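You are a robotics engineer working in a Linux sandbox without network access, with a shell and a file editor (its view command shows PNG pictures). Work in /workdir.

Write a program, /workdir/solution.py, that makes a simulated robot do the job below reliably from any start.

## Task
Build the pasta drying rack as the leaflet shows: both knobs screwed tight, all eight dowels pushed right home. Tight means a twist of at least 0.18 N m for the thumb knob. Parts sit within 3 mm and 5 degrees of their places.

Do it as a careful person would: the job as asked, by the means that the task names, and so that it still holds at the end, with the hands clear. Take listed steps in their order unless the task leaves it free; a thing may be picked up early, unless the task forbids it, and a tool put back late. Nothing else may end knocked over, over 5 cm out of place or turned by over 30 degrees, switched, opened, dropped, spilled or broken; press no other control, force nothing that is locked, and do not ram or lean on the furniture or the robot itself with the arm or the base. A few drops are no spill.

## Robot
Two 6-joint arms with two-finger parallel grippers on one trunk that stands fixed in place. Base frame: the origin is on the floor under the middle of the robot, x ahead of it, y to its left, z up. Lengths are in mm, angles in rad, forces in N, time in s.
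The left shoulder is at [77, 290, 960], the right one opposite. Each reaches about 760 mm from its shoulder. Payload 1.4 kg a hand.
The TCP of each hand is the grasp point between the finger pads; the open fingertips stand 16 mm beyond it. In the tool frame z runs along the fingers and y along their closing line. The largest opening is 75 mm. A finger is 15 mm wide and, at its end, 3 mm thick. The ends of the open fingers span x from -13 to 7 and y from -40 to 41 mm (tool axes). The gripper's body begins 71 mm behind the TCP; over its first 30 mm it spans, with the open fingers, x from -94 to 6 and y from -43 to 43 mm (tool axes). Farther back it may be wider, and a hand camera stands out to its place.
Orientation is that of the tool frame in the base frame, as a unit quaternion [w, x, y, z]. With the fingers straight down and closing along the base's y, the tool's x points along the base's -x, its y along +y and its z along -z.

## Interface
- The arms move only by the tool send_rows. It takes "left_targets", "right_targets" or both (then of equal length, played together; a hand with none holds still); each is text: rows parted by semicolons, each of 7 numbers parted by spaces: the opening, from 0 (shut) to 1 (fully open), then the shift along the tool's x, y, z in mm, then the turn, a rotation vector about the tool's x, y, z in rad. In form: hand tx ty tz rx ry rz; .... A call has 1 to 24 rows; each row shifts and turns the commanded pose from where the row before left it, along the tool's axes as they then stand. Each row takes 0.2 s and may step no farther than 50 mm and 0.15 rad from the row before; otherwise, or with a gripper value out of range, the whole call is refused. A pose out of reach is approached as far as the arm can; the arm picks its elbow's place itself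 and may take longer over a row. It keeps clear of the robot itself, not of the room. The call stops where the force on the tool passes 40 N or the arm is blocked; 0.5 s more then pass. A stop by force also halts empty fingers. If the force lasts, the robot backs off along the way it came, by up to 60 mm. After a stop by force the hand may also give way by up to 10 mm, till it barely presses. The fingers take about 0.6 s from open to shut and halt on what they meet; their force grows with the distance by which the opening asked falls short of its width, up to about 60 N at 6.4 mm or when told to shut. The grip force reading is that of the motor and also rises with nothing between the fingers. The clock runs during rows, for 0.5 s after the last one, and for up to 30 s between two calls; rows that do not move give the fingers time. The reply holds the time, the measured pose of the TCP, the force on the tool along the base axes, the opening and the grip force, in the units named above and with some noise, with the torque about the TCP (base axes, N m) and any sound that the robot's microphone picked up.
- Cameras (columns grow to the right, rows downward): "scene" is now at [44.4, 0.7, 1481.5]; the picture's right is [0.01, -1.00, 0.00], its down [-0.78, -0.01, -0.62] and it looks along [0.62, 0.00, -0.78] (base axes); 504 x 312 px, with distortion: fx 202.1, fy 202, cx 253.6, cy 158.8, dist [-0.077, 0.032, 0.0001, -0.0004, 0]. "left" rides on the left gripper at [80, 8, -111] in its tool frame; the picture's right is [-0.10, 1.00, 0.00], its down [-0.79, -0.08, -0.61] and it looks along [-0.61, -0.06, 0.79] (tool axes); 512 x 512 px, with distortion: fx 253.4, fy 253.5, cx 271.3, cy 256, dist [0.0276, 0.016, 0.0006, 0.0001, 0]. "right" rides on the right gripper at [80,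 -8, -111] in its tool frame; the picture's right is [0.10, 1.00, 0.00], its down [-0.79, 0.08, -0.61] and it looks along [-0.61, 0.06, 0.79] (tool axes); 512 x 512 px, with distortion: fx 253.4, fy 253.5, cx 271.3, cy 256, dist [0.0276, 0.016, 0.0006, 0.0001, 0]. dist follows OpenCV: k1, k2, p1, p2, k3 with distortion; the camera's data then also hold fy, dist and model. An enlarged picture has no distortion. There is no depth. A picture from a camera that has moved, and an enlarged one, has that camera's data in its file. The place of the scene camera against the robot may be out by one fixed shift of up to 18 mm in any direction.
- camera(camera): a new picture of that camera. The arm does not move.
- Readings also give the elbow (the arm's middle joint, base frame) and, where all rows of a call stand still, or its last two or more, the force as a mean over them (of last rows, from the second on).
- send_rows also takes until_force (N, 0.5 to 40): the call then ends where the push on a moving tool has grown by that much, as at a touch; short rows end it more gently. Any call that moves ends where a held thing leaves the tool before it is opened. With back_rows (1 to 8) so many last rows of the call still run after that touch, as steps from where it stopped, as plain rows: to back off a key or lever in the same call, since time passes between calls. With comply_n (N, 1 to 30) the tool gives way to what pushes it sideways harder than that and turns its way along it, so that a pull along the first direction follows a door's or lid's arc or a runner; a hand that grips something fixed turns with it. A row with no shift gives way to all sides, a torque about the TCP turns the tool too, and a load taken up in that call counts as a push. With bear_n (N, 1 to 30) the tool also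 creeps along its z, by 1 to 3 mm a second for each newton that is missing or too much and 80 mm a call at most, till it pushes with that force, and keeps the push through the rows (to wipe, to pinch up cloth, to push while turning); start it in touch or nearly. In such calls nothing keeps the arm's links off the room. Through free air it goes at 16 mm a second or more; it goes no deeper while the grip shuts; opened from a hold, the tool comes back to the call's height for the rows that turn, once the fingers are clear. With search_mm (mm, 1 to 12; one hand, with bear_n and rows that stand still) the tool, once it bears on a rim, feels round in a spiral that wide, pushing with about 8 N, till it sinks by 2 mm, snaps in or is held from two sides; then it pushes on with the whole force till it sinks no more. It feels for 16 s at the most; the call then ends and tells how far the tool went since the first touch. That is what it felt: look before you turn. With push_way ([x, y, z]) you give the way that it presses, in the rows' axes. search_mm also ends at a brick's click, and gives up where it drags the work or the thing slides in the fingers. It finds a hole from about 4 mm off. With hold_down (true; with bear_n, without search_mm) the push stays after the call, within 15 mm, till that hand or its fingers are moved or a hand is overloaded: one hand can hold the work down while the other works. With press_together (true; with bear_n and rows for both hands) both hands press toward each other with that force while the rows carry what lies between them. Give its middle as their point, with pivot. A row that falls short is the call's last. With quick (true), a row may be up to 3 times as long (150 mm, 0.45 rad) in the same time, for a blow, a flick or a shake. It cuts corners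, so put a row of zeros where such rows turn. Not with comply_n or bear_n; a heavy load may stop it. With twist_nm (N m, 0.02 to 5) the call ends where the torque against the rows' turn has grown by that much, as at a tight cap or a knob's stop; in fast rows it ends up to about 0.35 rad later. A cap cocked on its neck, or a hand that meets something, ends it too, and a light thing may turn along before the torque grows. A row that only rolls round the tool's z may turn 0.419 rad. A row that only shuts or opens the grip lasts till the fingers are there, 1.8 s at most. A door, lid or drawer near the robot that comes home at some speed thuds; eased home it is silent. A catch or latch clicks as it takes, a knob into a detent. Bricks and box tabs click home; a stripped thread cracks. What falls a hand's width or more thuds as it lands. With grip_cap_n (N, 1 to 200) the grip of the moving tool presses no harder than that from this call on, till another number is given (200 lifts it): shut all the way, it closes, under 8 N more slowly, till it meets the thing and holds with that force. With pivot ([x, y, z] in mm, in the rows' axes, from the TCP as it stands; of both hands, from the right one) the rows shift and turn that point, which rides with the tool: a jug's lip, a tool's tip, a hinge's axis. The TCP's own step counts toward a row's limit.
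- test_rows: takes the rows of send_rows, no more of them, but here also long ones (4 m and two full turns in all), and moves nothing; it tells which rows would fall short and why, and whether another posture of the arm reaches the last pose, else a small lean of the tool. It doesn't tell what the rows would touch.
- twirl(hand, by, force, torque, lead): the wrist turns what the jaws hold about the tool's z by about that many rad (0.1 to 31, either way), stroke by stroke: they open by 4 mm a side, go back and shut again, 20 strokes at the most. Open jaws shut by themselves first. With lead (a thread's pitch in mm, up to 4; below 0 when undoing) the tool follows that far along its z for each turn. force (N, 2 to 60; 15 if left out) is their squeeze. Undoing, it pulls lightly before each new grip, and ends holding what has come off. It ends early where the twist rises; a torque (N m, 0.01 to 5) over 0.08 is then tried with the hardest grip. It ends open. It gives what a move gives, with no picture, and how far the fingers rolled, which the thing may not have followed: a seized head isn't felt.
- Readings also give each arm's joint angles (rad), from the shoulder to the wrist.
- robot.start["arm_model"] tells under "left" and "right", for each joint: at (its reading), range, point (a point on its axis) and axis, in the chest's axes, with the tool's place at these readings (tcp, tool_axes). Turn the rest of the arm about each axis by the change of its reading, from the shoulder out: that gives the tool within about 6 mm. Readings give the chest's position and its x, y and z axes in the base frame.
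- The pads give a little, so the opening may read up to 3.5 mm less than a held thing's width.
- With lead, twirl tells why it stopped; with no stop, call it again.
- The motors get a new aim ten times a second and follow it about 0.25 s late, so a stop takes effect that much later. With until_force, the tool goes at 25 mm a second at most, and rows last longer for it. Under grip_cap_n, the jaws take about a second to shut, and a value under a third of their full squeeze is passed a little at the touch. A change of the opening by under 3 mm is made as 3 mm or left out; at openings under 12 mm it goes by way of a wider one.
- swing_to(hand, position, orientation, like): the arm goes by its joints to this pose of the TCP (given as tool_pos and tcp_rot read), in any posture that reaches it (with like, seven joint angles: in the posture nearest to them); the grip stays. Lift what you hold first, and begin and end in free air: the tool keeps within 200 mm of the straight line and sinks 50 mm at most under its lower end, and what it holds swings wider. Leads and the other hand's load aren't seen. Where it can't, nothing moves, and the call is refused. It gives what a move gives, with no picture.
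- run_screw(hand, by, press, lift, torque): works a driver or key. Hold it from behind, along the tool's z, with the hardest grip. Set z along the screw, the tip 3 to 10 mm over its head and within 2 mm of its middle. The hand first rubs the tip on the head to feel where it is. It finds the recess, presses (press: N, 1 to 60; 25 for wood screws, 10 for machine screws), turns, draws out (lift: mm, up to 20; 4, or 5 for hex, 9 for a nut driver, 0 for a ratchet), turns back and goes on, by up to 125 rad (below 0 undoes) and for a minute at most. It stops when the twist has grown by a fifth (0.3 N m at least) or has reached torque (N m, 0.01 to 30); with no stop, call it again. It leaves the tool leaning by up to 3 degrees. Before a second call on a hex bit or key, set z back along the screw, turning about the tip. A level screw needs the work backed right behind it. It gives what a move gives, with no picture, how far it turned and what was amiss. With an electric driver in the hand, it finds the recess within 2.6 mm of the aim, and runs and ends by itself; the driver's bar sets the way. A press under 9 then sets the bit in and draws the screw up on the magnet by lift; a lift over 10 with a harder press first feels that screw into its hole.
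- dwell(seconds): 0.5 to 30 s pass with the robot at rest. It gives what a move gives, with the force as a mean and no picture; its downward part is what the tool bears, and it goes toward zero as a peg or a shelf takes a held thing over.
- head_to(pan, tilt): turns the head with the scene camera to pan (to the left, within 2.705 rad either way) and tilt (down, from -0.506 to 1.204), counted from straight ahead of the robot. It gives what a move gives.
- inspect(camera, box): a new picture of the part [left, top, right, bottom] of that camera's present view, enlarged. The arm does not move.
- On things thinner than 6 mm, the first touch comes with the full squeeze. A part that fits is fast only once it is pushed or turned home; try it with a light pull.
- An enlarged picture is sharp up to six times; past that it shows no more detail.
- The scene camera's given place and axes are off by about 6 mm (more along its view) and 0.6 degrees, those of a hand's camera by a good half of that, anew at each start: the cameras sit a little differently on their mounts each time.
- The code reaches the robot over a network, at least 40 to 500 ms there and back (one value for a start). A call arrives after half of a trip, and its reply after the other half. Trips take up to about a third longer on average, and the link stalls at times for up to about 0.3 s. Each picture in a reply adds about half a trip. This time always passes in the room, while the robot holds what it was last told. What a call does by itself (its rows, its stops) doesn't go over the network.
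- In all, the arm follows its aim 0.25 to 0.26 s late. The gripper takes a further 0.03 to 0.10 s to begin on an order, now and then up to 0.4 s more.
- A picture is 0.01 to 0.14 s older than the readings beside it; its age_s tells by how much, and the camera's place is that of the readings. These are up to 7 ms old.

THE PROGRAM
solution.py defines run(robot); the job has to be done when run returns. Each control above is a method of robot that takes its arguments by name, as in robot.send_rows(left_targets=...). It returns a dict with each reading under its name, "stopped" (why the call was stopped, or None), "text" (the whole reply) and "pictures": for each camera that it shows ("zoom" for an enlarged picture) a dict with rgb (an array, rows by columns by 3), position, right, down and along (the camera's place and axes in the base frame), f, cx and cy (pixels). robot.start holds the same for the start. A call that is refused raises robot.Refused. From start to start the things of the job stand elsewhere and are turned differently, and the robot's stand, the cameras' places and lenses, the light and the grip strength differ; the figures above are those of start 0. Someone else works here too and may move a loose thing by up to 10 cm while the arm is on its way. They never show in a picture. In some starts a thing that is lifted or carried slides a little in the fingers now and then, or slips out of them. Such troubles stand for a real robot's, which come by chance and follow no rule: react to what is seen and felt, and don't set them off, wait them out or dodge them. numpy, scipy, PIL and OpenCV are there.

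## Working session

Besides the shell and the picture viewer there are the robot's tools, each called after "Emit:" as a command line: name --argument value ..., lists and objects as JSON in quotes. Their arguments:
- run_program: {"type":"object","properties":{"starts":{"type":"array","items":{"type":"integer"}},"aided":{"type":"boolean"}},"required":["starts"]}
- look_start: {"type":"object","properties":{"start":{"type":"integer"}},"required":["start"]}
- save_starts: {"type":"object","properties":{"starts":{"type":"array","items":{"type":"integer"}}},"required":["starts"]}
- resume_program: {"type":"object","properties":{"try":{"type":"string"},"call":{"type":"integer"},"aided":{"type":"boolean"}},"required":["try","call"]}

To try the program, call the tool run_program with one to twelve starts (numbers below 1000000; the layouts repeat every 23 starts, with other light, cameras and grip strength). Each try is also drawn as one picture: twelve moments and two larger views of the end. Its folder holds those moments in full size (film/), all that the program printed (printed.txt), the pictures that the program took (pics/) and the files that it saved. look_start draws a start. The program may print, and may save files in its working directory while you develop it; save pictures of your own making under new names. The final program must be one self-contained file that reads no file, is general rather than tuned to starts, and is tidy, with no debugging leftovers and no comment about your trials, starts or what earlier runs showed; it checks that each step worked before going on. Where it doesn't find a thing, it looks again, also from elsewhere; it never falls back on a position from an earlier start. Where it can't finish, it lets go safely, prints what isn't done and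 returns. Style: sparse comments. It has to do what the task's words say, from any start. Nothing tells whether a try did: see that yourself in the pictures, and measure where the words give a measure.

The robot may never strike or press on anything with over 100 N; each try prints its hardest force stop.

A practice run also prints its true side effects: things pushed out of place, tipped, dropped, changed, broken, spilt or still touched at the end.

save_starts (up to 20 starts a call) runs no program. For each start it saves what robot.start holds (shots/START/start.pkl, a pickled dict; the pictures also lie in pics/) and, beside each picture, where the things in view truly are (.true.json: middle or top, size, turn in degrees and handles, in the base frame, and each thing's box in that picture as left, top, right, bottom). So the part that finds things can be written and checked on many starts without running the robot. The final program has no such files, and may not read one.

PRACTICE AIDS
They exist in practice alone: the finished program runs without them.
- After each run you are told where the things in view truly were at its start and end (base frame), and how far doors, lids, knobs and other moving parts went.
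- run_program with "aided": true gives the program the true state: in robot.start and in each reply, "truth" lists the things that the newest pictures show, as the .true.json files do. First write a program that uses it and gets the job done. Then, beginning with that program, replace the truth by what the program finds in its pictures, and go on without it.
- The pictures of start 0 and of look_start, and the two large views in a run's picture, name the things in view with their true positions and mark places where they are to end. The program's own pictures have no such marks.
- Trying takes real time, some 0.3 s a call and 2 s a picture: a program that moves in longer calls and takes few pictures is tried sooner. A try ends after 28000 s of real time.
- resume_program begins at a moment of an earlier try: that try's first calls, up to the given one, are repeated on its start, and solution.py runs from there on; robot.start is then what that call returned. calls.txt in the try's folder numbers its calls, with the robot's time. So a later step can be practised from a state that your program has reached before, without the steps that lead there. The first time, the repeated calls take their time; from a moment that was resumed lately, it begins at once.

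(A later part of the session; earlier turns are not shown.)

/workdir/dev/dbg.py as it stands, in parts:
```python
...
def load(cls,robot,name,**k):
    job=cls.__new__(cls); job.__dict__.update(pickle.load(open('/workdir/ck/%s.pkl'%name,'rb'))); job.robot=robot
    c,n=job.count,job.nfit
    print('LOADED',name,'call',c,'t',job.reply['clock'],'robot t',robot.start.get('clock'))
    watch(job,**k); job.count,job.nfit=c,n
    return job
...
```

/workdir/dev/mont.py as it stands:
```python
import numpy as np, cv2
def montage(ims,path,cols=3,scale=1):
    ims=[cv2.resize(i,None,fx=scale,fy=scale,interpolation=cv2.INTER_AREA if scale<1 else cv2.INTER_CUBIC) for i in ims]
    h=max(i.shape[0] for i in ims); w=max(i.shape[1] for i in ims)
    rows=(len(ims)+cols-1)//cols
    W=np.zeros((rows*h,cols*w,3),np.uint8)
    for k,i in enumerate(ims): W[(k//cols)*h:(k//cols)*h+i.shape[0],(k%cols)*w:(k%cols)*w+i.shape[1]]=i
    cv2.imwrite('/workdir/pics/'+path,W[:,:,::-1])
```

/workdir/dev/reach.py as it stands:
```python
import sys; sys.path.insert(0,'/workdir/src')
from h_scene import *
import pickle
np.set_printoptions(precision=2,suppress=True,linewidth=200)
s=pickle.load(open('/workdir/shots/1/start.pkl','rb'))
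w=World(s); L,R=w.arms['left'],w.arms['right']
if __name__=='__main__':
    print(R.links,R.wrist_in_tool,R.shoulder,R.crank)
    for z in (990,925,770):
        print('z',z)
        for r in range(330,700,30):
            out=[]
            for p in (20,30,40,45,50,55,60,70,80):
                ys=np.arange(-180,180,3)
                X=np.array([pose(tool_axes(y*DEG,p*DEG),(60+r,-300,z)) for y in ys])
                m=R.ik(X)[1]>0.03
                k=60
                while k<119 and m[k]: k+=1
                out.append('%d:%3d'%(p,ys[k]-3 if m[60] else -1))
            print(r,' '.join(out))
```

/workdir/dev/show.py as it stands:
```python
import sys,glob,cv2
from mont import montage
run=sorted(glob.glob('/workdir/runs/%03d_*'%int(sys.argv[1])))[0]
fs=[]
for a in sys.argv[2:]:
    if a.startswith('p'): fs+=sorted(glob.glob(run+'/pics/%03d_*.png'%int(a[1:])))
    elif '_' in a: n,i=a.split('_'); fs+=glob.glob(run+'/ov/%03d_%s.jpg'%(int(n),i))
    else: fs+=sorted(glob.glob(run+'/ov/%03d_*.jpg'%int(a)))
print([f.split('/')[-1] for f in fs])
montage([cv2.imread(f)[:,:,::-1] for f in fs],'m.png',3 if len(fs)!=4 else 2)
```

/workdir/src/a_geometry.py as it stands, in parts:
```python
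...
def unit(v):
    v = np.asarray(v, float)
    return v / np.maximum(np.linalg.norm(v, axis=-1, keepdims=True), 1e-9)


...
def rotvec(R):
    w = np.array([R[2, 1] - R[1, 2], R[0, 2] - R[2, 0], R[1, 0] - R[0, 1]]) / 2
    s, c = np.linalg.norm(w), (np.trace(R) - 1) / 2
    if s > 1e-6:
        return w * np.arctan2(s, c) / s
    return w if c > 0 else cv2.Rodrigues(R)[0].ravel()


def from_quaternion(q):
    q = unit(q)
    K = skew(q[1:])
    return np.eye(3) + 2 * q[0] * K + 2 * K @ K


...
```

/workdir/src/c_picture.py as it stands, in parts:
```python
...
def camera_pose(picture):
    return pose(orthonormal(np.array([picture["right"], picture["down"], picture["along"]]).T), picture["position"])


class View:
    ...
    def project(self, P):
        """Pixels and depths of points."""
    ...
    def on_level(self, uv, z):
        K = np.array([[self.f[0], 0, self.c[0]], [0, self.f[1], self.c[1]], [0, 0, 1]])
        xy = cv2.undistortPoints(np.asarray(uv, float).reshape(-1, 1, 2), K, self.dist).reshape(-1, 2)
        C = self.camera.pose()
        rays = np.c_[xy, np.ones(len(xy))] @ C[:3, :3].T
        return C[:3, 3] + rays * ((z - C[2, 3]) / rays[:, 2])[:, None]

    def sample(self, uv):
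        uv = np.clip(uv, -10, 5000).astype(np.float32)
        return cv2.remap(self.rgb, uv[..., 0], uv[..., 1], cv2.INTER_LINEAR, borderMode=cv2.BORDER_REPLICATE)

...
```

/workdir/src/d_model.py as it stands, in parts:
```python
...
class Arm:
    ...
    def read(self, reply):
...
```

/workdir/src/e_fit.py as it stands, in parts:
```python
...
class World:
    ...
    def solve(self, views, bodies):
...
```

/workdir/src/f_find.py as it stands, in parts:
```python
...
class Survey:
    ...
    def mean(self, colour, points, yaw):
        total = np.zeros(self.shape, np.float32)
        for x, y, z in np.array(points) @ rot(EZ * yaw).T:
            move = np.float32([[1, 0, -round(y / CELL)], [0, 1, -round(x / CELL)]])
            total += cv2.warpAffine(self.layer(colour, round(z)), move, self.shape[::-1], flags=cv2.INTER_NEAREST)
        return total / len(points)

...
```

Emit:
run_program --starts '[7]' --aided true

```text
start 7: the program ran to its end; ended at 56 s after 28 calls; force stops 0; side effects: none; picture: runs/011_start7/film.png
truly, at the start (base frame, mm): pasta rack foot middle [460.0, 38.0, 762.0], turned -90.0 degrees; pasta rack post middle [541.0, -91.0, 864.0], turned -90.0 degrees; pasta rack post middle [541.0, -171.0, 864.0], turned -90.0 degrees; pasta rack beam middle [459.0, 193.0, 767.0], turned -90.0 degrees; drying dowel middle [323.0, 337.0, 766.0], turned -180.0 degrees; drying dowel middle [363.0, 338.0, 766.0], turned -180.0 degrees; drying dowel middle [403.0, 338.0, 766.0], turned -180.0 degrees; drying dowel middle [443.0, 338.0, 766.0], turned -180.0 degrees; drying dowel middle [327.0, -263.0, 766.0], turned -180.0 degrees; drying dowel middle [367.0, -262.0, 766.0], turned -180.0 degrees; drying dowel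 middle [407.0, -262.0, 766.0], turned -180.0 degrees; drying dowel middle [447.0, -262.0, 766.0], turned -180.0 degrees; thumb knob middle [445.0, -124.0, 760.0], turned 164.0 degrees; thumb knob middle [303.0, -111.0, 760.0], turned -24.0 degrees; blue work board middle [440.0, 38.0, 754.0], turned -90.0 degrees
truly, at the end (base frame, mm): pasta rack foot middle [460.0, 38.0, 762.0], turned -90.0 degrees; pasta rack post middle [541.0, -91.0, 864.0], turned -90.0 degrees; pasta rack post middle [541.0, -171.0, 864.0], turned -90.0 degrees; pasta rack beam middle [459.0, 193.0, 767.0], turned -90.0 degrees; drying dowel middle [323.0, 337.0, 766.0], turned -180.0 degrees; drying dowel middle [363.0, 338.0, 766.0], turned -180.0 degrees; drying dowel middle [403.0, 338.0, 766.0], turned -180.0 degrees; drying dowel middle [443.0, 338.0, 766.0], turned -180.0 degrees; drying dowel middle [327.0, -263.0, 766.0], turned -180.0 degrees; drying dowel middle [367.0, -262.0, 766.0], turned -180.0 degrees; drying dowel middle [407.0, -262.0, 766.0], turned -180.0 degrees; drying dowel middle [447.0, -262.0, 766.0], turned -180.0 degrees; thumb knob middle [445.0, -124.0, 760.0], turned 164.0 degrees; thumb knob middle [303.0, -111.0, 760.0], turned -24.0 degrees; yellow t-shirt middle [560.0, -547.0, 772.0], its own corners (two of the hem, then the upper outer ends) [[565.0, -626.0, 741.0], [556.0, -554.0, 741.0], [659.0, -498.0, 741.0], [484.0, -602.0, 741.0]], the middle of its top edge [583.0, -463.0, 745.0], 20% lying open; checked towel middle [575.0, 570.0, 764.0], its own corners [[472.0, 656.0, 745.0], [549.0, 576.0, 741.0], [693.0, 578.0, 741.0], [609.0, 462.0, 742.0]], 16% lying open
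7 -15.1   6.1] dowel [ -2.4 -11.4   6.1] dowel [ -2.3 -12.1   6.1] dowel [ -2.  -11.7   6.1] dowel [ -2.5 -11.9   6.1] dowel [ -3.7 -14.4   6.1] dowel [ -3.2 -17.3   6.1] dowel [ -3.3 -14.9   6.1] dowel [ -3.7 -17.6   6.1] knob [ -2.6 -14.7   6.6] knob [-133.8  445.     6.6]
  fit3 [9] l1 t=16 (0.2s) s=2.6 bo:0.99/86 fo:0.89/108 be:0.96/94 po:0.95/49 po:1.00/28 do:0.79/12 do:0.76/19 do:0.64/22 do:0.88/16 do:0.94/20 do:0.82/28 do:0.89/27 do:0.90/25 kn:1.00/20
  fit4 [11] l1 t=19 (0.2s) s=1.5 bo:0.90/46 fo:0.93/101 be:0.92/158 po:0.98/18 po:1.00/29 do:0.78/16 do:0.85/13 do:0.60/5 do:0.92/12 do:1.00/12 do:0.92/12 do:0.84/12 kn:0.78/15
  fit5 [13] l1 t=24 (0.2s) s=2.0 bo:0.98/56 fo:0.96/136 be:0.95/115 po:1.00/17 po:0.97/54 do:0.93/14 do:0.64/15 do:0.87/14 do:0.71/14 kn:0.84/15
  fit6 [15] l1 t=30 (0.2s) s=1.8 bo:0.96/43 fo:0.79/125 be:0.91/121 po:1.00/19 po:1.00/43 do:1.00/3 do:1.00/37 do:0.91/23 kn:1.00/18
  fit7 [18] r1 t=37 (0.2s) s=2.1 bo:0.97/77 fo:0.98/105 be:0.92/100 po:0.91/17 po:0.91/42 do:0.93/13 do:0.66/22 do:0.79/22 do:0.80/21 do:0.77/11 do:0.54/26 do:0.79/25 do:0.79/22 kn:0.93/23
  fit8 [20] r1 t=40 (0.4s) s=4.6 bo:0.92/49 fo:1.00/98 be:0.86/99 po:1.00/31 po:0.97/36 do:0.83/12 do:0.65/8 do:0.76/8 do:0.66/8 do:0.77/15 do:1.00/17 kn:0.92/32 kn:0.25/17
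  fit9 [22] r1 t=45 (0.2s) s=2.4 bo:0.96/52 fo:1.00/115 be:0.79/80 po:0.97/88 do:0.81/15 do:0.75/15 do:0.74/14 do:0.75/15 do:1.00/3 kn:0.97/29
  fit10 [24] r1 t=50 (0.2s) s=1.1 bo:0.94/35 fo:0.98/119 be:0.98/93 po:1.00/10 po:0.95/29 do:0.83/12 do:0.71/14 do:0.93/24 do:0.65/13 kn:0.93/11
   left [ 1.14 -0.4  -0.04 -1.56  0.8   2.27  0.07  0.33  0.05] sd [0.23 0.2  0.31 0.23 0.12 0.29 0.03 0.15 0.05] cam [  83.96    8.63 -110.11] [0.64 0.59 0.77] [ 0.07 -0.03]
   right [-0.75 -0.3   0.33  0.58  1.25  1.02  0.02  0.23  0.11] sd [0.23 0.24 0.36 0.34 0.13 0.3  0.03 0.2  0.05] cam [  76.57   -4.91 -105.34] [0.67 0.81 0.88] [ 0.04 -0.02]
  fit11 [28] s2+s2+s2 t=54 (0.4s) s=0.9 bo:1.00/291 fo:0.98/183 be:0.89/231 po:0.95/36 po:0.95/35 do:0.89/60 do:0.92/61 do:0.88/62 do:0.93/59 do:0.96/60 do:0.78/61 do:0.92/58 do:0.88/57 kn:0.87/42 kn:0.84/6
  est-true: foot [ 3.1 -8.   1.7] beam [ 5.6 -7.4  1.9] post [ -0.  -10.3   1.9] post [  1.  -10.1   1.9] dowel [ 8.2 -2.7  1.9] dowel [ 8.5 -4.7  1.9] dowel [ 8.8 -5.   1.8] dowel [ 8.3 -3.9  1.9] dowel [-2.3 -6.1  1.9] dowel [ -1.9 -10.6   1.9] dowel [-1.9 -7.9  1.8] dowel [-2.3 -9.8  1.9] knob [ 0.7 -8.1  2.4] knob [-122.8  458.1    2.4]
CHECKPOINT cal7 call 28 t 54.5
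```

```bash
cd /workdir; cat runs/011*/printed.txt
```

```text
  fit1 [7] s2+s2+s2 t=7 (0.1s) s=1.6 bo:0.92/336
  fit2 [7] s2+s2+s2 t=7 (0.8s) s=2.6 bo:1.00/296 fo:0.98/183 be:0.88/231 po:0.97/32 po:0.94/31 do:0.91/58 do:0.96/59 do:0.81/61 do:0.90/57 do:0.93/62 do:0.84/61 do:0.92/60 do:0.89/59 kn:0.87/43 kn:0.28/11
  est-true: foot [ -3.  -14.3   6.1] beam [ -2.8 -13.9   6.1] post [ -2.1 -15.5   6.1] post [ -2.7 -15.1   6.1] dowel [ -2.4 -11.4   6.1] dowel [ -2.3 -12.1   6.1] dowel [ -2.  -11.7   6.1] dowel [ -2.5 -11.9   6.1] dowel [ -3.7 -14.4   6.1] dowel [ -3.2 -17.3   6.1] dowel [ -3.3 -14.9   6.1] dowel [ -3.7 -17.6   6.1] knob [ -2.6 -14.7   6.6] knob [-133.8  445.     6.6]
  fit3 [9] l1 t=16 (0.2s) s=2.6 bo:0.99/86 fo:0.89/108 be:0.96/94 po:0.95/49 po:1.00/28 do:0.79/12 do:0.76/19 do:0.64/22 do:0.88/16 do:0.94/20 do:0.82/28 do:0.89/27 do:0.90/25 kn:1.00/20
  fit4 [11] l1 t=19 (0.2s) s=1.5 bo:0.90/46 fo:0.93/101 be:0.92/158 po:0.98/18 po:1.00/29 do:0.78/16 do:0.85/13 do:0.60/5 do:0.92/12 do:1.00/12 do:0.92/12 do:0.84/12 kn:0.78/15
  fit5 [13] l1 t=24 (0.2s) s=2.0 bo:0.98/56 fo:0.96/136 be:0.95/115 po:1.00/17 po:0.97/54 do:0.93/14 do:0.64/15 do:0.87/14 do:0.71/14 kn:0.84/15
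  fit6 [15] l1 t=30 (0.2s) s=1.8 bo:0.96/43 fo:0.79/125 be:0.91/121 po:1.00/19 po:1.00/43 do:1.00/3 do:1.00/37 do:0.91/23 kn:1.00/18
  fit7 [18] r1 t=37 (0.2s) s=2.1 bo:0.97/77 fo:0.98/105 be:0.92/100 po:0.91/17 po:0.91/42 do:0.93/13 do:0.66/22 do:0.79/22 do:0.80/21 do:0.77/11 do:0.54/26 do:0.79/25 do:0.79/22 kn:0.93/23
  fit8 [20] r1 t=40 (0.4s) s=4.6 bo:0.92/49 fo:1.00/98 be:0.86/99 po:1.00/31 po:0.97/36 do:0.83/12 do:0.65/8 do:0.76/8 do:0.66/8 do:0.77/15 do:1.00/17 kn:0.92/32 kn:0.25/17
  fit9 [22] r1 t=45 (0.2s) s=2.4 bo:0.96/52 fo:1.00/115 be:0.79/80 po:0.97/88 do:0.81/15 do:0.75/15 do:0.74/14 do:0.75/15 do:1.00/3 kn:0.97/29
  fit10 [24] r1 t=50 (0.2s) s=1.1 bo:0.94/35 fo:0.98/119 be:0.98/93 po:1.00/10 po:0.95/29 do:0.83/12 do:0.71/14 do:0.93/24 do:0.65/13 kn:0.93/11
   left [ 1.14 -0.4  -0.04 -1.56  0.8   2.27  0.07  0.33  0.05] sd [0.23 0.2  0.31 0.23 0.12 0.29 0.03 0.15 0.05] cam [  83.96    8.63 -110.11] [0.64 0.59 0.77] [ 0.07 -0.03]
   right [-0.75 -0.3   0.33  0.58  1.25  1.02  0.02  0.23  0.11] sd [0.23 0.24 0.36 0.34 0.13 0.3  0.03 0.2  0.05] cam [  76.57   -4.91 -105.34] [0.67 0.81 0.88] [ 0.04 -0.02]
  fit11 [28] s2+s2+s2 t=54 (0.4s) s=0.9 bo:1.00/291 fo:0.98/183 be:0.89/231 po:0.95/36 po:0.95/35 do:0.89/60 do:0.92/61 do:0.88/62 do:0.93/59 do:0.96/60 do:0.78/61 do:0.92/58 do:0.88/57 kn:0.87/42 kn:0.84/6
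  est-true: foot [ 3.1 -8.   1.7] beam [ 5.6 -7.4  1.9] post [ -0.  -10.3   1.9] post [  1.  -10.1   1.9] dowel [ 8.2 -2.7  1.9] dowel [ 8.5 -4.7  1.9] dowel [ 8.8 -5.   1.8] dowel [ 8.3 -3.9  1.9] dowel [-2.3 -6.1  1.9] dowel [ -1.9 -10.6   1.9] dowel [-1.9 -7.9  1.8] dowel [-2.3 -9.8  1.9] knob [ 0.7 -8.1  2.4] knob [-122.8  458.1    2.4]
CHECKPOINT cal7 call 28 t 54.5
```

```bash
cd /workdir/dev; python3 show.py 11 2 7 8 9
```

```text
['002_0.jpg', '002_1.jpg', '002_2.jpg', '007_0.jpg', '008_0.jpg', '009_0.jpg']
```

View /workdir/pics/m.png

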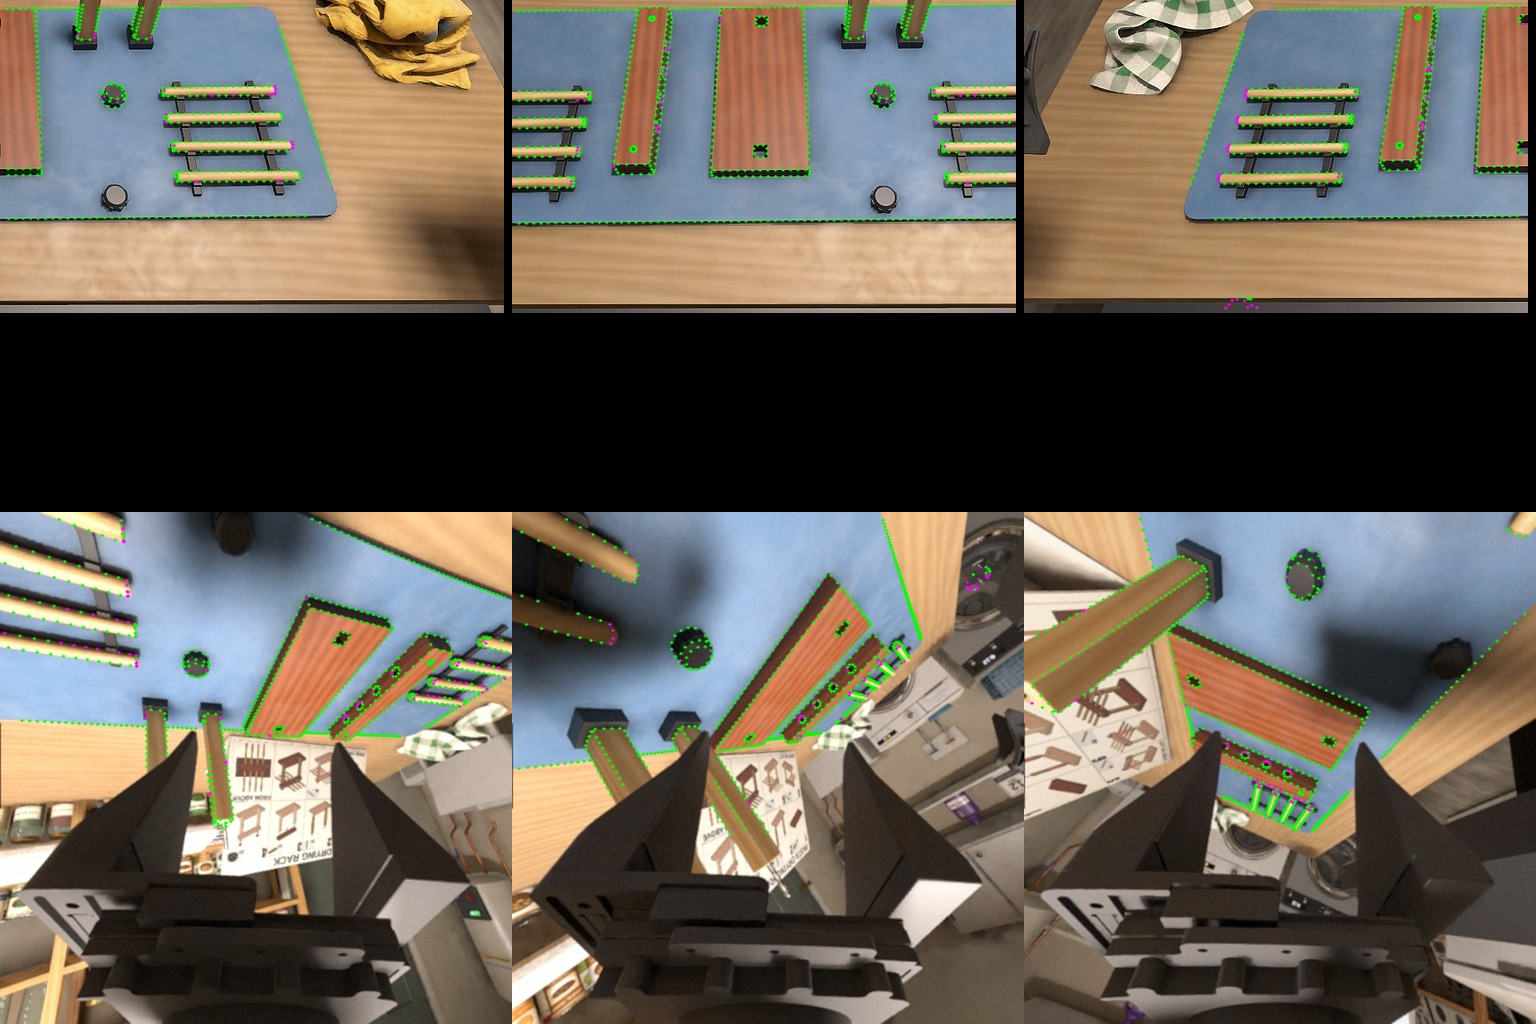

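```bash
cd /workdir/dev; python3 - <<'E'
from reach import *
from mont import montage
ims=[]
for k,side in ((3,'right'),(5,'left')):
    s=pickle.load(open('/workdir/shots/%d/start.pkl'%k,'rb'))
    im=s['pictures'][side]['rgb']
    ims.append(cv2.resize(im[200:430],None,fx=3,fy=3,interpolation=cv2.INTER_CUBIC))
montage(ims,'m.png',1)
a=cv2.imread('/workdir/runs/011_start7/ov/002_0.jpg')[70:220,140:320,::-1]
b=cv2.imread('/workdir/runs/011_start7/ov/007_0.jpg')[0:170,0:200,::-1]
montage([a,b],'m2.png',2,4)
E
```

```text
(no output)
```

View /workdir/pics/m.png

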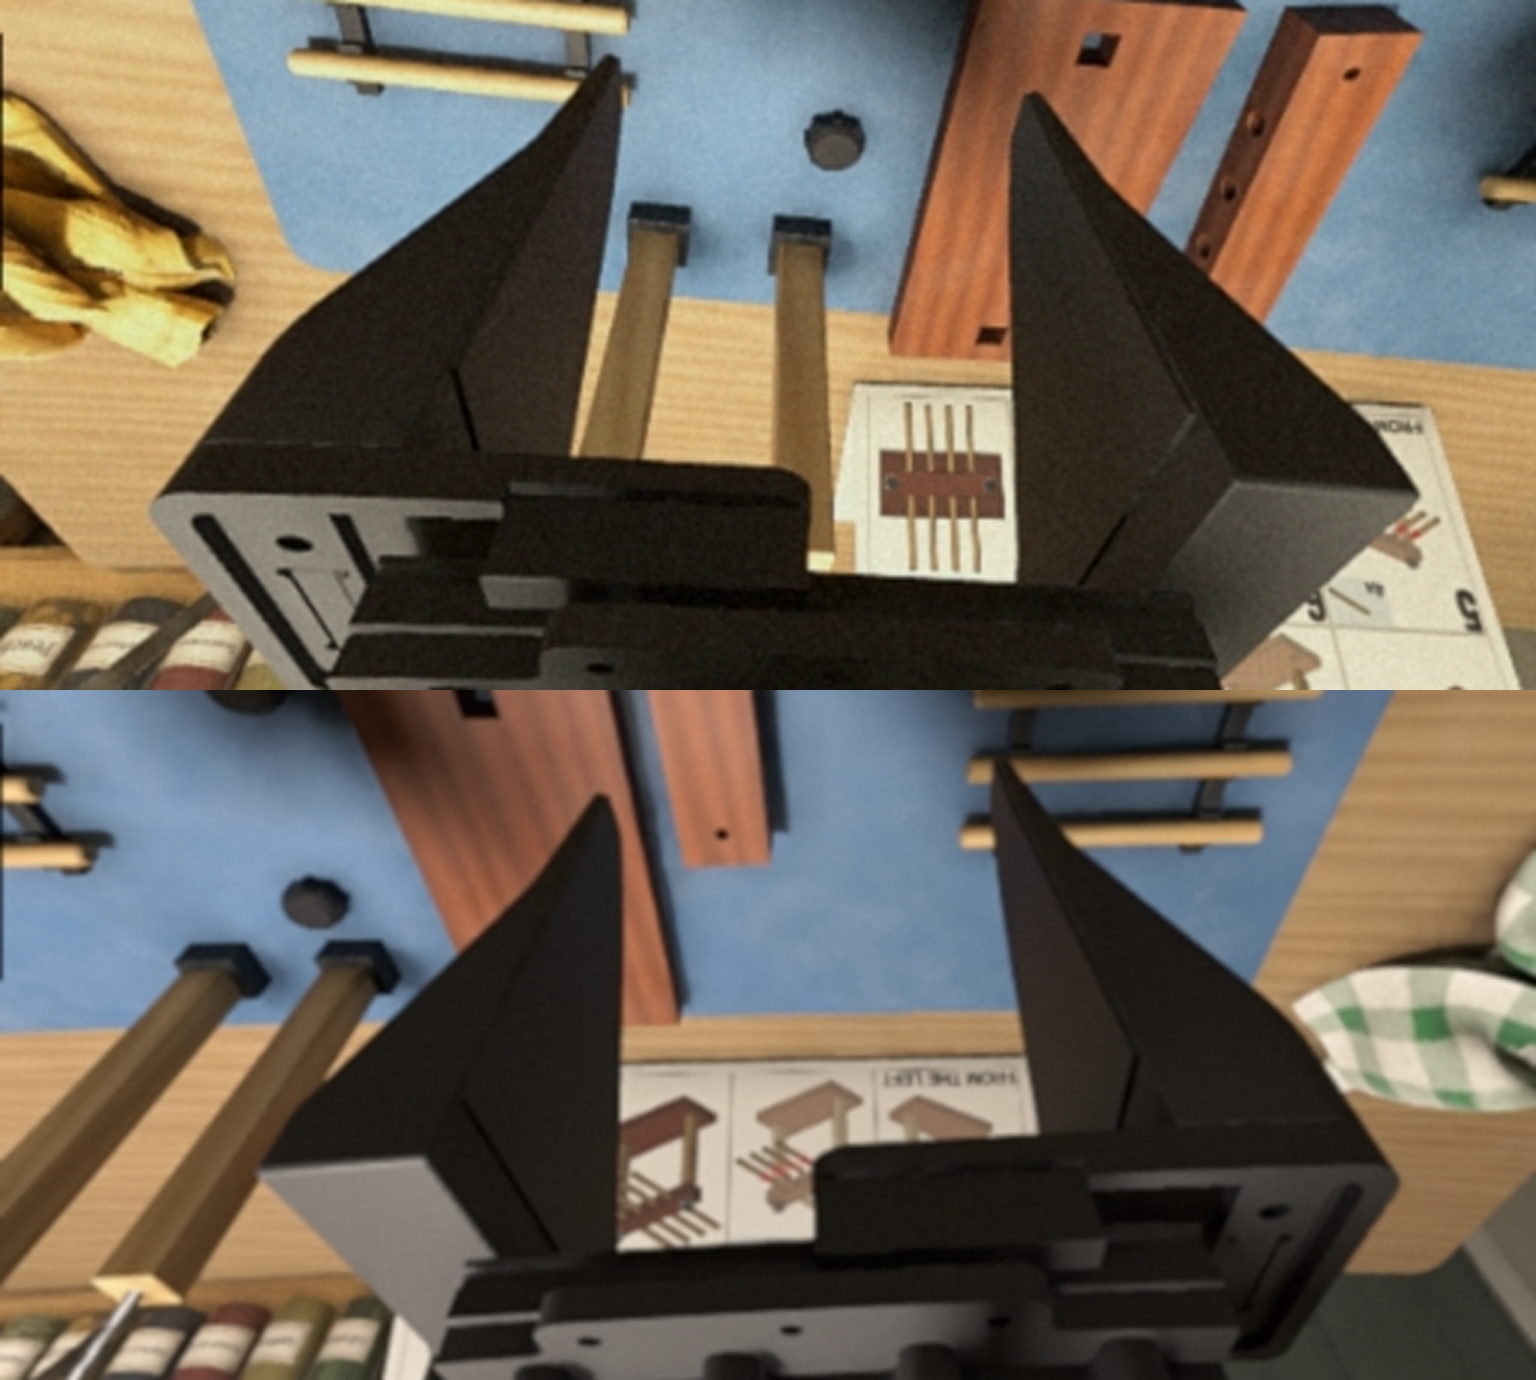

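View /workdir/pics/m2.png

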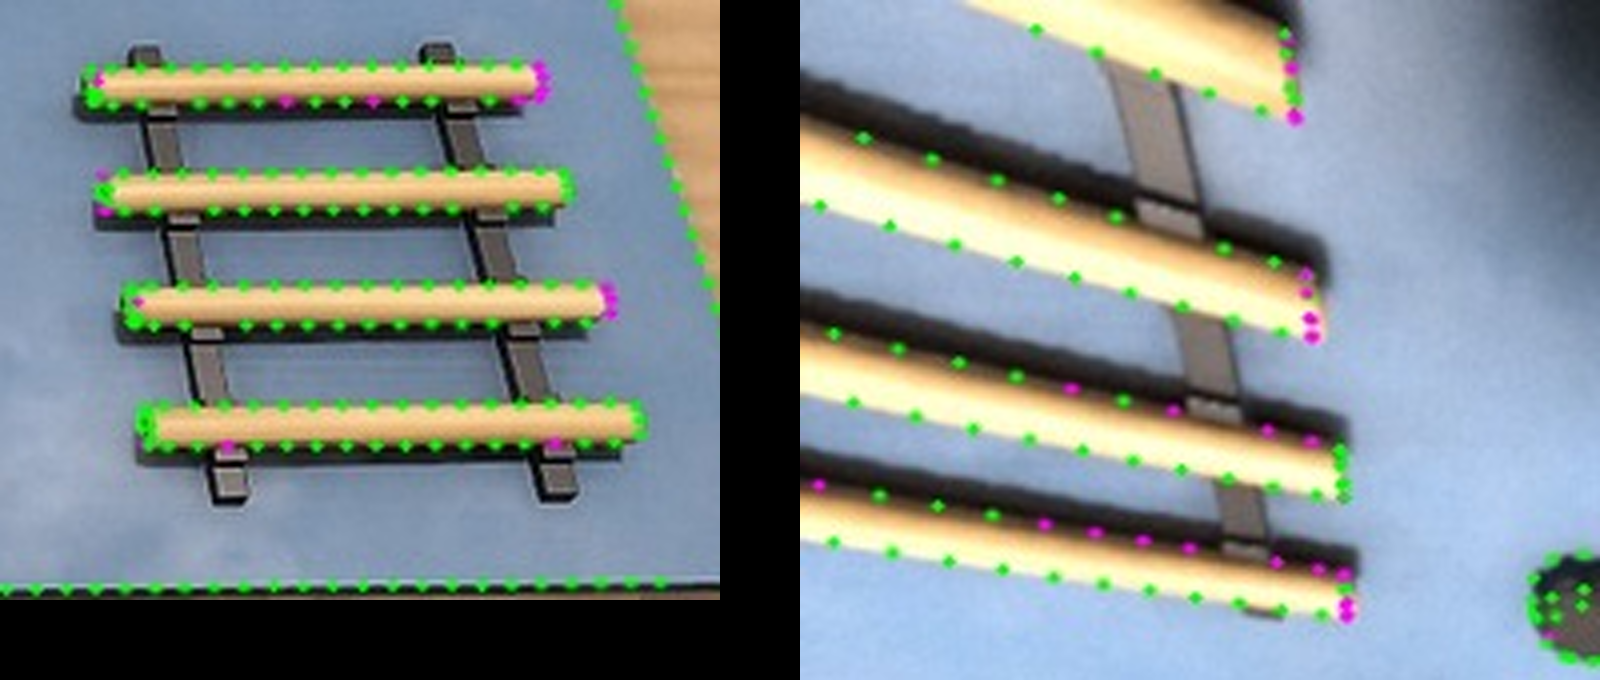

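```bash
cd /workdir/dev; cat > fingers.py <<'E'
from reach import *
from scipy.optimize import least_squares
from mont import montage
class Cam:
    def __init__(s,X): s.X=X; s.cast=np.zeros(2)
    def pose(s): return s.X
data=[]
for k in range(25):
    s=pickle.load(open('/workdir/shots/%d/start.pkl'%k,'rb'))
    for side in ('left','right'):
        p=s['pictures'][side]
        T=pose(from_quaternion(s[side+'_tcp_rot']),s[side+'_tool_pos'])
        M=inv(T)@camera_pose(p)
        data.append(dict(k=k,side=side,M=M,v=View(p,Cam(M)),w=s[side+'_grip_width']))
for side in ('left','right'):
    Ms=np.array([d['M'] for d in data if d['side']==side])
    print(side,Ms[:,:3,3].mean(0),Ms[:,:3,3].std(0),np.std([rotvec(Ms[0,:3,:3].T@m[:3,:3]) for m in Ms],0)/DEG,np.std([d['w'] for d in data]))
d=data[7]; v=d['v']
def back(u,axis,val):
    u=np.array(u)/3+[0,200]; P=v.on_level([u],0)[0]; e=d['M'][:3,3]
    return e+(P-e)*(val-e[axis])/(P-e)[axis]
for u in ((605,55),(540,140),(290,325),(1037,93),(1105,180),(1365,420)): print(back(u,0,6))
for u in ((620,90),(573,455)): print(back(u,1,-37.5))
for u in ((1012,150),(1018,580)): print(back(u,1,37.5))
def lines(p):
    return [((6,p[0],13),(6,p[1],-2)),((6,p[2],-10),(6,p[3],-36)),((p[4],0,8),(p[5],0,-14)),((p[6],0,-14),(p[7],0,-26)),((6,0.8,p[8]),(6,2.0,p[8]))]
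N=[6,12,10,5,1]
def pts(p,d,e):
    d['v'].camera.X=d['M']@pose(rot(e[3:]*DEG),e[:3])
    U=[];Nn=[]
    for s in (-1,1):
        for i,((a,b),n) in enumerate(zip(lines(p),N)):
            a=(np.array(a)+[0,d['w']/2,0])*[1,s,1]; b=(np.array(b)+[0,d['w']/2,0])*[1,s,1]
            P=a+(b-a)*((np.arange(n)+.5)/n)[:,None]
            u=d['v'].project(np.vstack([P,P+unit(b-a)*.1]))[0]; t=unit(u[n:]-u[:n]); nn=t[:,::-1]*[-1,1]
            inw=np.array([0,-s,0] if i<2 else [1,0,0] if i<4 else [0,0,-1])
            nn*=-np.sign(((d['v'].project(P+inw*.1)[0]-u[:n])*nn).sum(1))[:,None]
            U.append(u[:n]);Nn.append(nn)
    return np.vstack(U),np.vstack(Nn)
p=np.array([3,6.,9,19,-13,-36,-36,-48,16.]); E=np.zeros((50,6))
for it,reach in enumerate((16,10,6,3,3)):
    obs=[]
    for d,e in zip(data,E):
        U,Nn=pts(p,d,e)
        st=np.arange(-reach-2,reach+2.01,.5)
        g=d['v'].sample(U[:,None]+st[:,None]*Nn[:,None]).mean(2)
        rise=(g[:,4:]-g[:,:-4])*(g[:,:-4]<90)
        at=np.clip(rise.argmax(1),1,rise.shape[1]-2); r=np.arange(len(U))
        a,b,c=rise[r,at-1],rise[r,at],rise[r,at+1]
        off=st[2:-2][at]+.5*np.clip(.5*(a-c)/np.minimum(a-2*b+c,-1e-6),-.5,.5)
        obs.append((U+Nn*off[:,None],Nn,(b>25)*1.))
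    def one(p,i,e): 
        return np.r_[((pts(p,data[i],e)[0]-obs[i][0])*obs[i][1]).sum(1)*obs[i][2]/.4,e[:3]/2.2,e[3:]/.25]
    for gn in range(3):
        n=len(p); A=np.zeros((n+300,n+300)); g=np.zeros(n+300); res=[]
        for i in range(50):
            r=one(p,i,E[i]); Jm=np.array([(one(p+1e-3*x[:n],i,E[i]+1e-3*x[n:])-r)/1e-3 for x in np.eye(n+6)]).T
            wt=1/(1+(r/(1.5*(1+max(0,3-it))))**2); wt[-6:]=1
            idx=np.r_[np.arange(n),n+6*i+np.arange(6)]
            A[np.ix_(idx,idx)]+=(Jm.T*wt)@Jm; g[idx]-=Jm.T@(wt*r); res.append(r[:-6]*.4)
        x=np.linalg.solve(A+1e-3*np.eye(len(A)),g); p=p+x[:n]; E+=x[n:].reshape(50,6)
    res=np.array(res)
    print(p,'med abs',np.median(np.abs(res)),'E mean',E[::2].mean(0),E[1::2].mean(0),'sd',E.std(0))
print(np.median(res,0)); print(np.sqrt(np.diag(np.linalg.inv(A)))[:15])
print(E[14:16]); print(data[15]['M'][:3,:3]@E[15,:3]+data[15]['M'][:3,3],data[14]['M'][:3,:3]@E[14,:3]+data[14]['M'][:3,3])
ims=[]
for i in (7,10):
    im=cv2.resize(data[i]['v'].rgb[200:430].astype(np.uint8),None,fx=3,fy=3,interpolation=cv2.INTER_CUBIC)
    for u in pts(p,data[i],E[i])[0]: cv2.circle(im,(int(u[0]*3+1.5),int((u[1]-200)*3+1.5)),2,(0,255,0),-1)
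    ims.append(im)
montage(ims,'m.png',1)
E
python3 fingers.py
```

```text
left [  80.41    7.93 -111.35] [0.31 0.36 0.17] [0.05 0.06 0.07] 0.05153639490689757
right [  80.46   -7.91 -110.7 ] [0.32 0.28 0.25] [0.05 0.07 0.06] 0.05153639490689757
[  6.   -40.32  15.48]
[  6.   -44.42 -12.49]
[  6.   -61.38 -51.41]
[ 6.   42.57 15.07]
[  6.    47.9  -11.27]
[  6.    65.81 -55.18]
[ -0.2  -37.5   13.47]
[-42.11 -37.5  -37.16]
[-1.12 37.5   5.4 ]
[-45.11  37.5  -52.76]
[  1.72   4.43   5.18  15.97 -13.99 -27.45 -27.4  -34.41  12.05] med abs 0.21730437015843185 E mean [ 0.41  0.7   1.55  0.05 -0.01  0.08] [-0.04  1.47  1.7  -0.07 -0.02 -0.16] sd [1.91 2.11 3.87 0.3  0.29 0.39]
[  1.63   4.36   4.98  15.49 -13.16 -28.63 -28.18 -35.9   11.86] med abs 0.1573186025237186 E mean [0.27 1.18 0.85 0.04 0.06 0.13] [-0.07  1.78  1.37 -0.08  0.03 -0.07] sd [2.04 2.06 3.56 0.18 0.14 0.22]
[  1.58   4.39   5.03  15.48 -12.98 -28.5  -28.09 -35.84  12.02] med abs 0.15642904095783053 E mean [0.26 1.11 0.82 0.03 0.07 0.14] [-0.09  1.77  1.4  -0.06  0.04 -0.05] sd [2.02 2.05 3.53 0.17 0.11 0.19]
[  1.61   4.42   4.96  15.56 -12.92 -28.38 -28.   -35.77  12.08] med abs 0.1329825644273226 E mean [0.32 1.05 0.8  0.02 0.05 0.13] [-0.09  1.75  1.36 -0.05  0.05 -0.04] sd [2.   2.01 3.52 0.17 0.1  0.19]
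[  1.62   4.42   4.96  15.56 -12.91 -28.36 -27.98 -35.77  12.1 ] med abs 0.12884391166530007 E mean [0.32 1.05 0.8  0.02 0.05 0.13] [-0.08  1.74  1.37 -0.06  0.04 -0.04] sd [1.99 2.02 3.52 0.17 0.1  0.19]
[ 0.08 -0.08 -0.04 -0.01  0.03  0.05 -0.94 -0.19  0.17  0.17  0.13  0.11  0.08  0.02  0.   -0.02 -0.08 -0.09  0.25  0.07 -0.07 -0.11 -0.11 -0.08 -0.05 -0.    0.06  0.17  0.    0.    0.    0.    0.09
 -0.02  0.1  -0.08 -0.08 -0.06 -0.02  0.02 -0.98 -0.22  0.17  0.17  0.13  0.09  0.01  0.04  0.02 -0.06 -0.08 -0.14  0.22  0.02 -0.11 -0.13 -0.14 -0.09 -0.06 -0.04  0.04  0.1   0.   -0.    0.02  0.03
  0.01  0.04]
[0.11 0.11 0.17 0.17 0.25 0.26 0.25 0.25 0.36 0.52 0.37 0.32 0.14 0.19 0.11]
[[ 0.77 -2.82  1.07  0.26  0.07  0.08]
 [ 2.33  0.52 10.05 -0.25  0.24  0.23]]
[  74.52   -5.3  -103.12] [  82.24    9.42 -108.9 ]
```

```bash
cd /workdir/dev; python3 - <<'E'
s=open('fingers.py').read()
s=s.replace("return [((6,p[0],13),(6,p[1],-2)),((6,p[2],-10),(6,p[3],-36)),((p[4],0,8),(p[5],0,-14)),((p[6],0,-14),(p[7],0,-26)),((6,0.8,p[8]),(6,2.0,p[8]))]",
"return [((p[9],p[0],9),(p[9],p[1],-6)),((p[9],p[2],-14),(p[9],p[3],-40)),((p[4],p[10],8),(p[5],p[10],-14)),((p[6],p[10],-14),(p[7],p[10],-26)),((p[9],0.6,p[8]),(p[9],1.4,p[8]))]")
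s=s.replace("p=np.array([3,6.,9,19,-13,-36,-36,-48,16.])","p=np.array([2.3,5,6.5,17,-13,-28,-28,-36,12.,6,0])").replace("e[:3]/2.2","e[:3]/[2,2,3.5]")
open('fingers.py','w').write(s)
E
python3 fingers.py | tail -8
```

```text
[-7.71 -6.66 -1.43  3.61 25.55 10.81  4.99 -5.44 -9.51 18.92 -6.35] med abs 0.0 E mean [-1.04 -0.19 -0.12  0.03 -0.03 -0.01] [ 1.23  0.39  0.41 -0.04  0.11  0.1 ] sd [2.01 1.81 2.95 0.09 0.11 0.18]
[ 0.    0.    0.    0.    0.    0.    0.   -0.02 -0.42 -0.18  0.07  0.31  0.57  0.89  0.95  0.    0.   -0.2   0.    0.    0.    0.    0.    0.    0.    0.    0.   -0.01 -0.04  0.02  0.06  0.    0.01
  0.    0.    0.    0.    0.    0.    0.    0.    0.04 -0.42 -0.23  0.    0.33  0.57  0.87  0.94  0.    0.   -0.36  0.    0.    0.    0.    0.    0.    0.    0.    0.    0.13  0.    0.   -0.06 -0.02
 -0.01  0.  ]
[2.11 2.09 2.78 2.73 7.75 7.27 5.55 5.63 4.04 2.46 1.24 0.52 0.51 0.55 0.22]
[[-0.78 -3.87  0.25  0.1  -0.03 -0.2 ]
 [ 3.47 -0.24  7.52 -0.09  0.23  0.32]]
[  76.78   -4.38 -104.66] [  83.71    8.   -108.91]
```

View /workdir/pics/m.png

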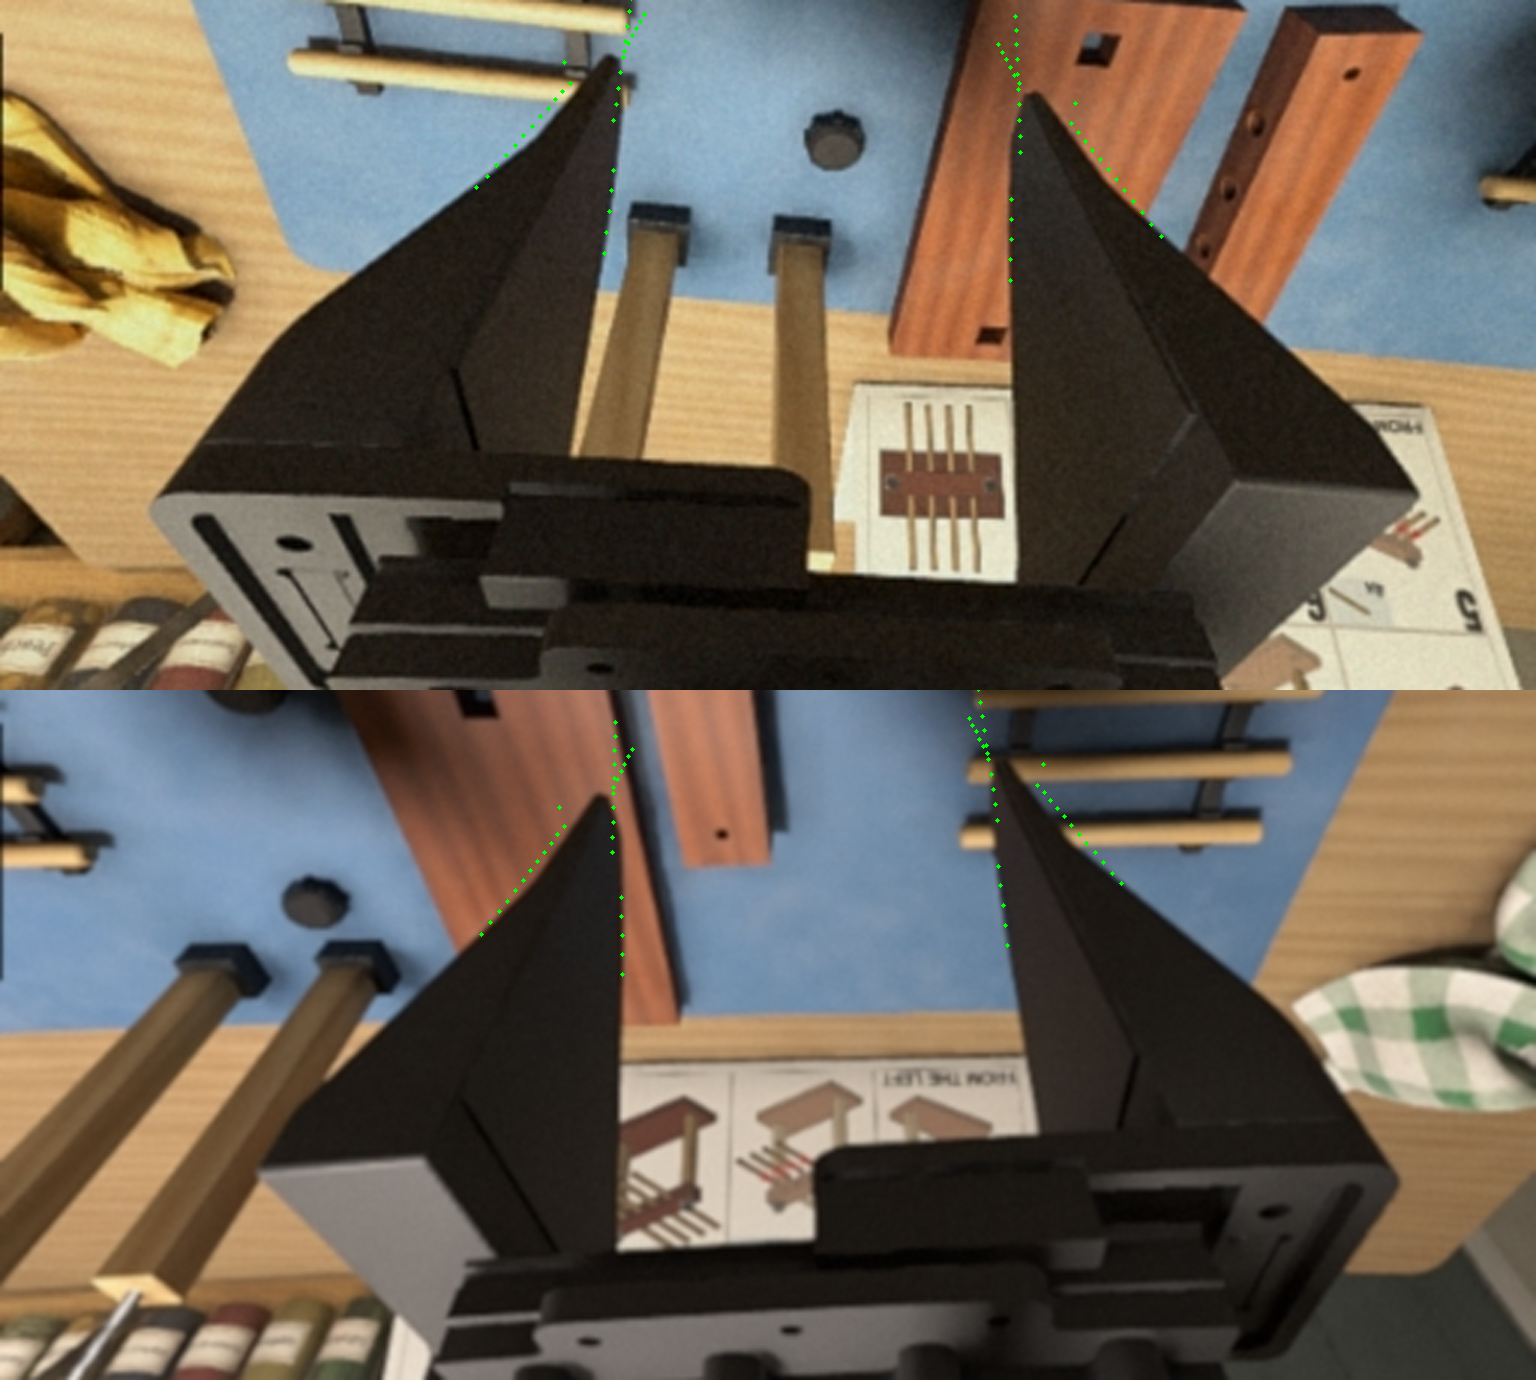

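```bash
cd /workdir/dev; python3 - <<'E'
s=open('fingers.py').read()
s=s.replace("        x=np.linalg.solve(A+","        for kk,p0,sg in ((9,6,1.5),(10,0,.5)):\n            sg=sg if it>2 else .01; A[kk,kk]+=1/sg**2; g[kk]+=(p0-p[kk])/sg**2\n        x=np.linalg.solve(A+")
s=s.replace("(16,10,6,3,3)","(18,10,6,3,3,3)")
open('fingers.py','w').write(s)
E
python3 fingers.py | tail -12
```

```text
[  2.58   5.24   6.85  17.72 -14.17 -29.38 -29.05 -36.77  13.21   6.     0.  ] med abs 0.12612961148604393 E mean [0.25 0.48 1.89 0.06 0.07 0.11] [-0.02  1.18  2.15 -0.05 -0.01 -0.07] sd [2.07 2.05 3.71 0.18 0.18 0.24]
[  2.52   5.17   6.75  17.61 -14.11 -29.23 -28.94 -36.68  13.06   6.     0.  ] med abs 0.10182879072960777 E mean [0.27 0.55 1.8  0.05 0.06 0.12] [-0.07  1.2   2.32 -0.05  0.04 -0.05] sd [1.99 2.03 3.54 0.17 0.13 0.2 ]
[  1.62   4.27   5.32  16.19  -9.81 -24.88 -24.74 -32.42  10.61   8.69  -0.38] med abs 0.08859052926616329 E mean [ 0.03 -0.25 -0.09  0.07  0.06  0.12] [ 0.16  0.42  0.45 -0.02  0.05 -0.05] sd [1.93 1.98 3.5  0.17 0.11 0.19]
[  1.76   4.4    5.57  16.36  -9.39 -25.22 -24.68 -32.54  10.78   8.53  -0.37] med abs 0.102238000115182 E mean [ 0.05 -0.26 -0.1   0.06  0.05  0.13] [ 0.16  0.41  0.46 -0.02  0.04 -0.04] sd [1.93 1.98 3.5  0.18 0.11 0.19]
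[  1.75   4.39   5.54  16.34  -9.41 -25.26 -24.75 -32.54  10.8    8.55  -0.37] med abs 0.09676182681847814 E mean [ 0.06 -0.25 -0.11  0.07  0.05  0.13] [ 0.16  0.41  0.47 -0.02  0.05 -0.04] sd [1.93 1.99 3.51 0.17 0.11 0.19]
[ 0.    0.03  0.01  0.02  0.01  0.   -0.14  0.04  0.04  0.03  0.03  0.04  0.    0.01  0.    0.   -0.01 -0.01  0.23  0.07 -0.03 -0.13 -0.12 -0.1  -0.04  0.02  0.12  0.18  0.    0.    0.    0.01  0.19
 -0.04  0.   -0.05 -0.04 -0.04  0.   -0.01 -0.14  0.04  0.03  0.02  0.02  0.    0.04  0.   -0.   -0.01 -0.01 -0.03  0.06  0.01 -0.07 -0.16 -0.21 -0.13 -0.09 -0.03  0.06  0.12  0.    0.04  0.03  0.03
  0.    0.03]
[0.66 0.66 0.91 0.91 1.92 1.92 1.85 1.85 1.36 0.82 0.4  0.5  0.39 0.52 0.13]
[[ 0.38 -4.07  0.09  0.3   0.11  0.03]
 [ 2.55 -0.68  9.09 -0.14  0.24  0.23]]
[  76.08   -5.23 -103.15] [  83.86    9.18 -108.92]
```

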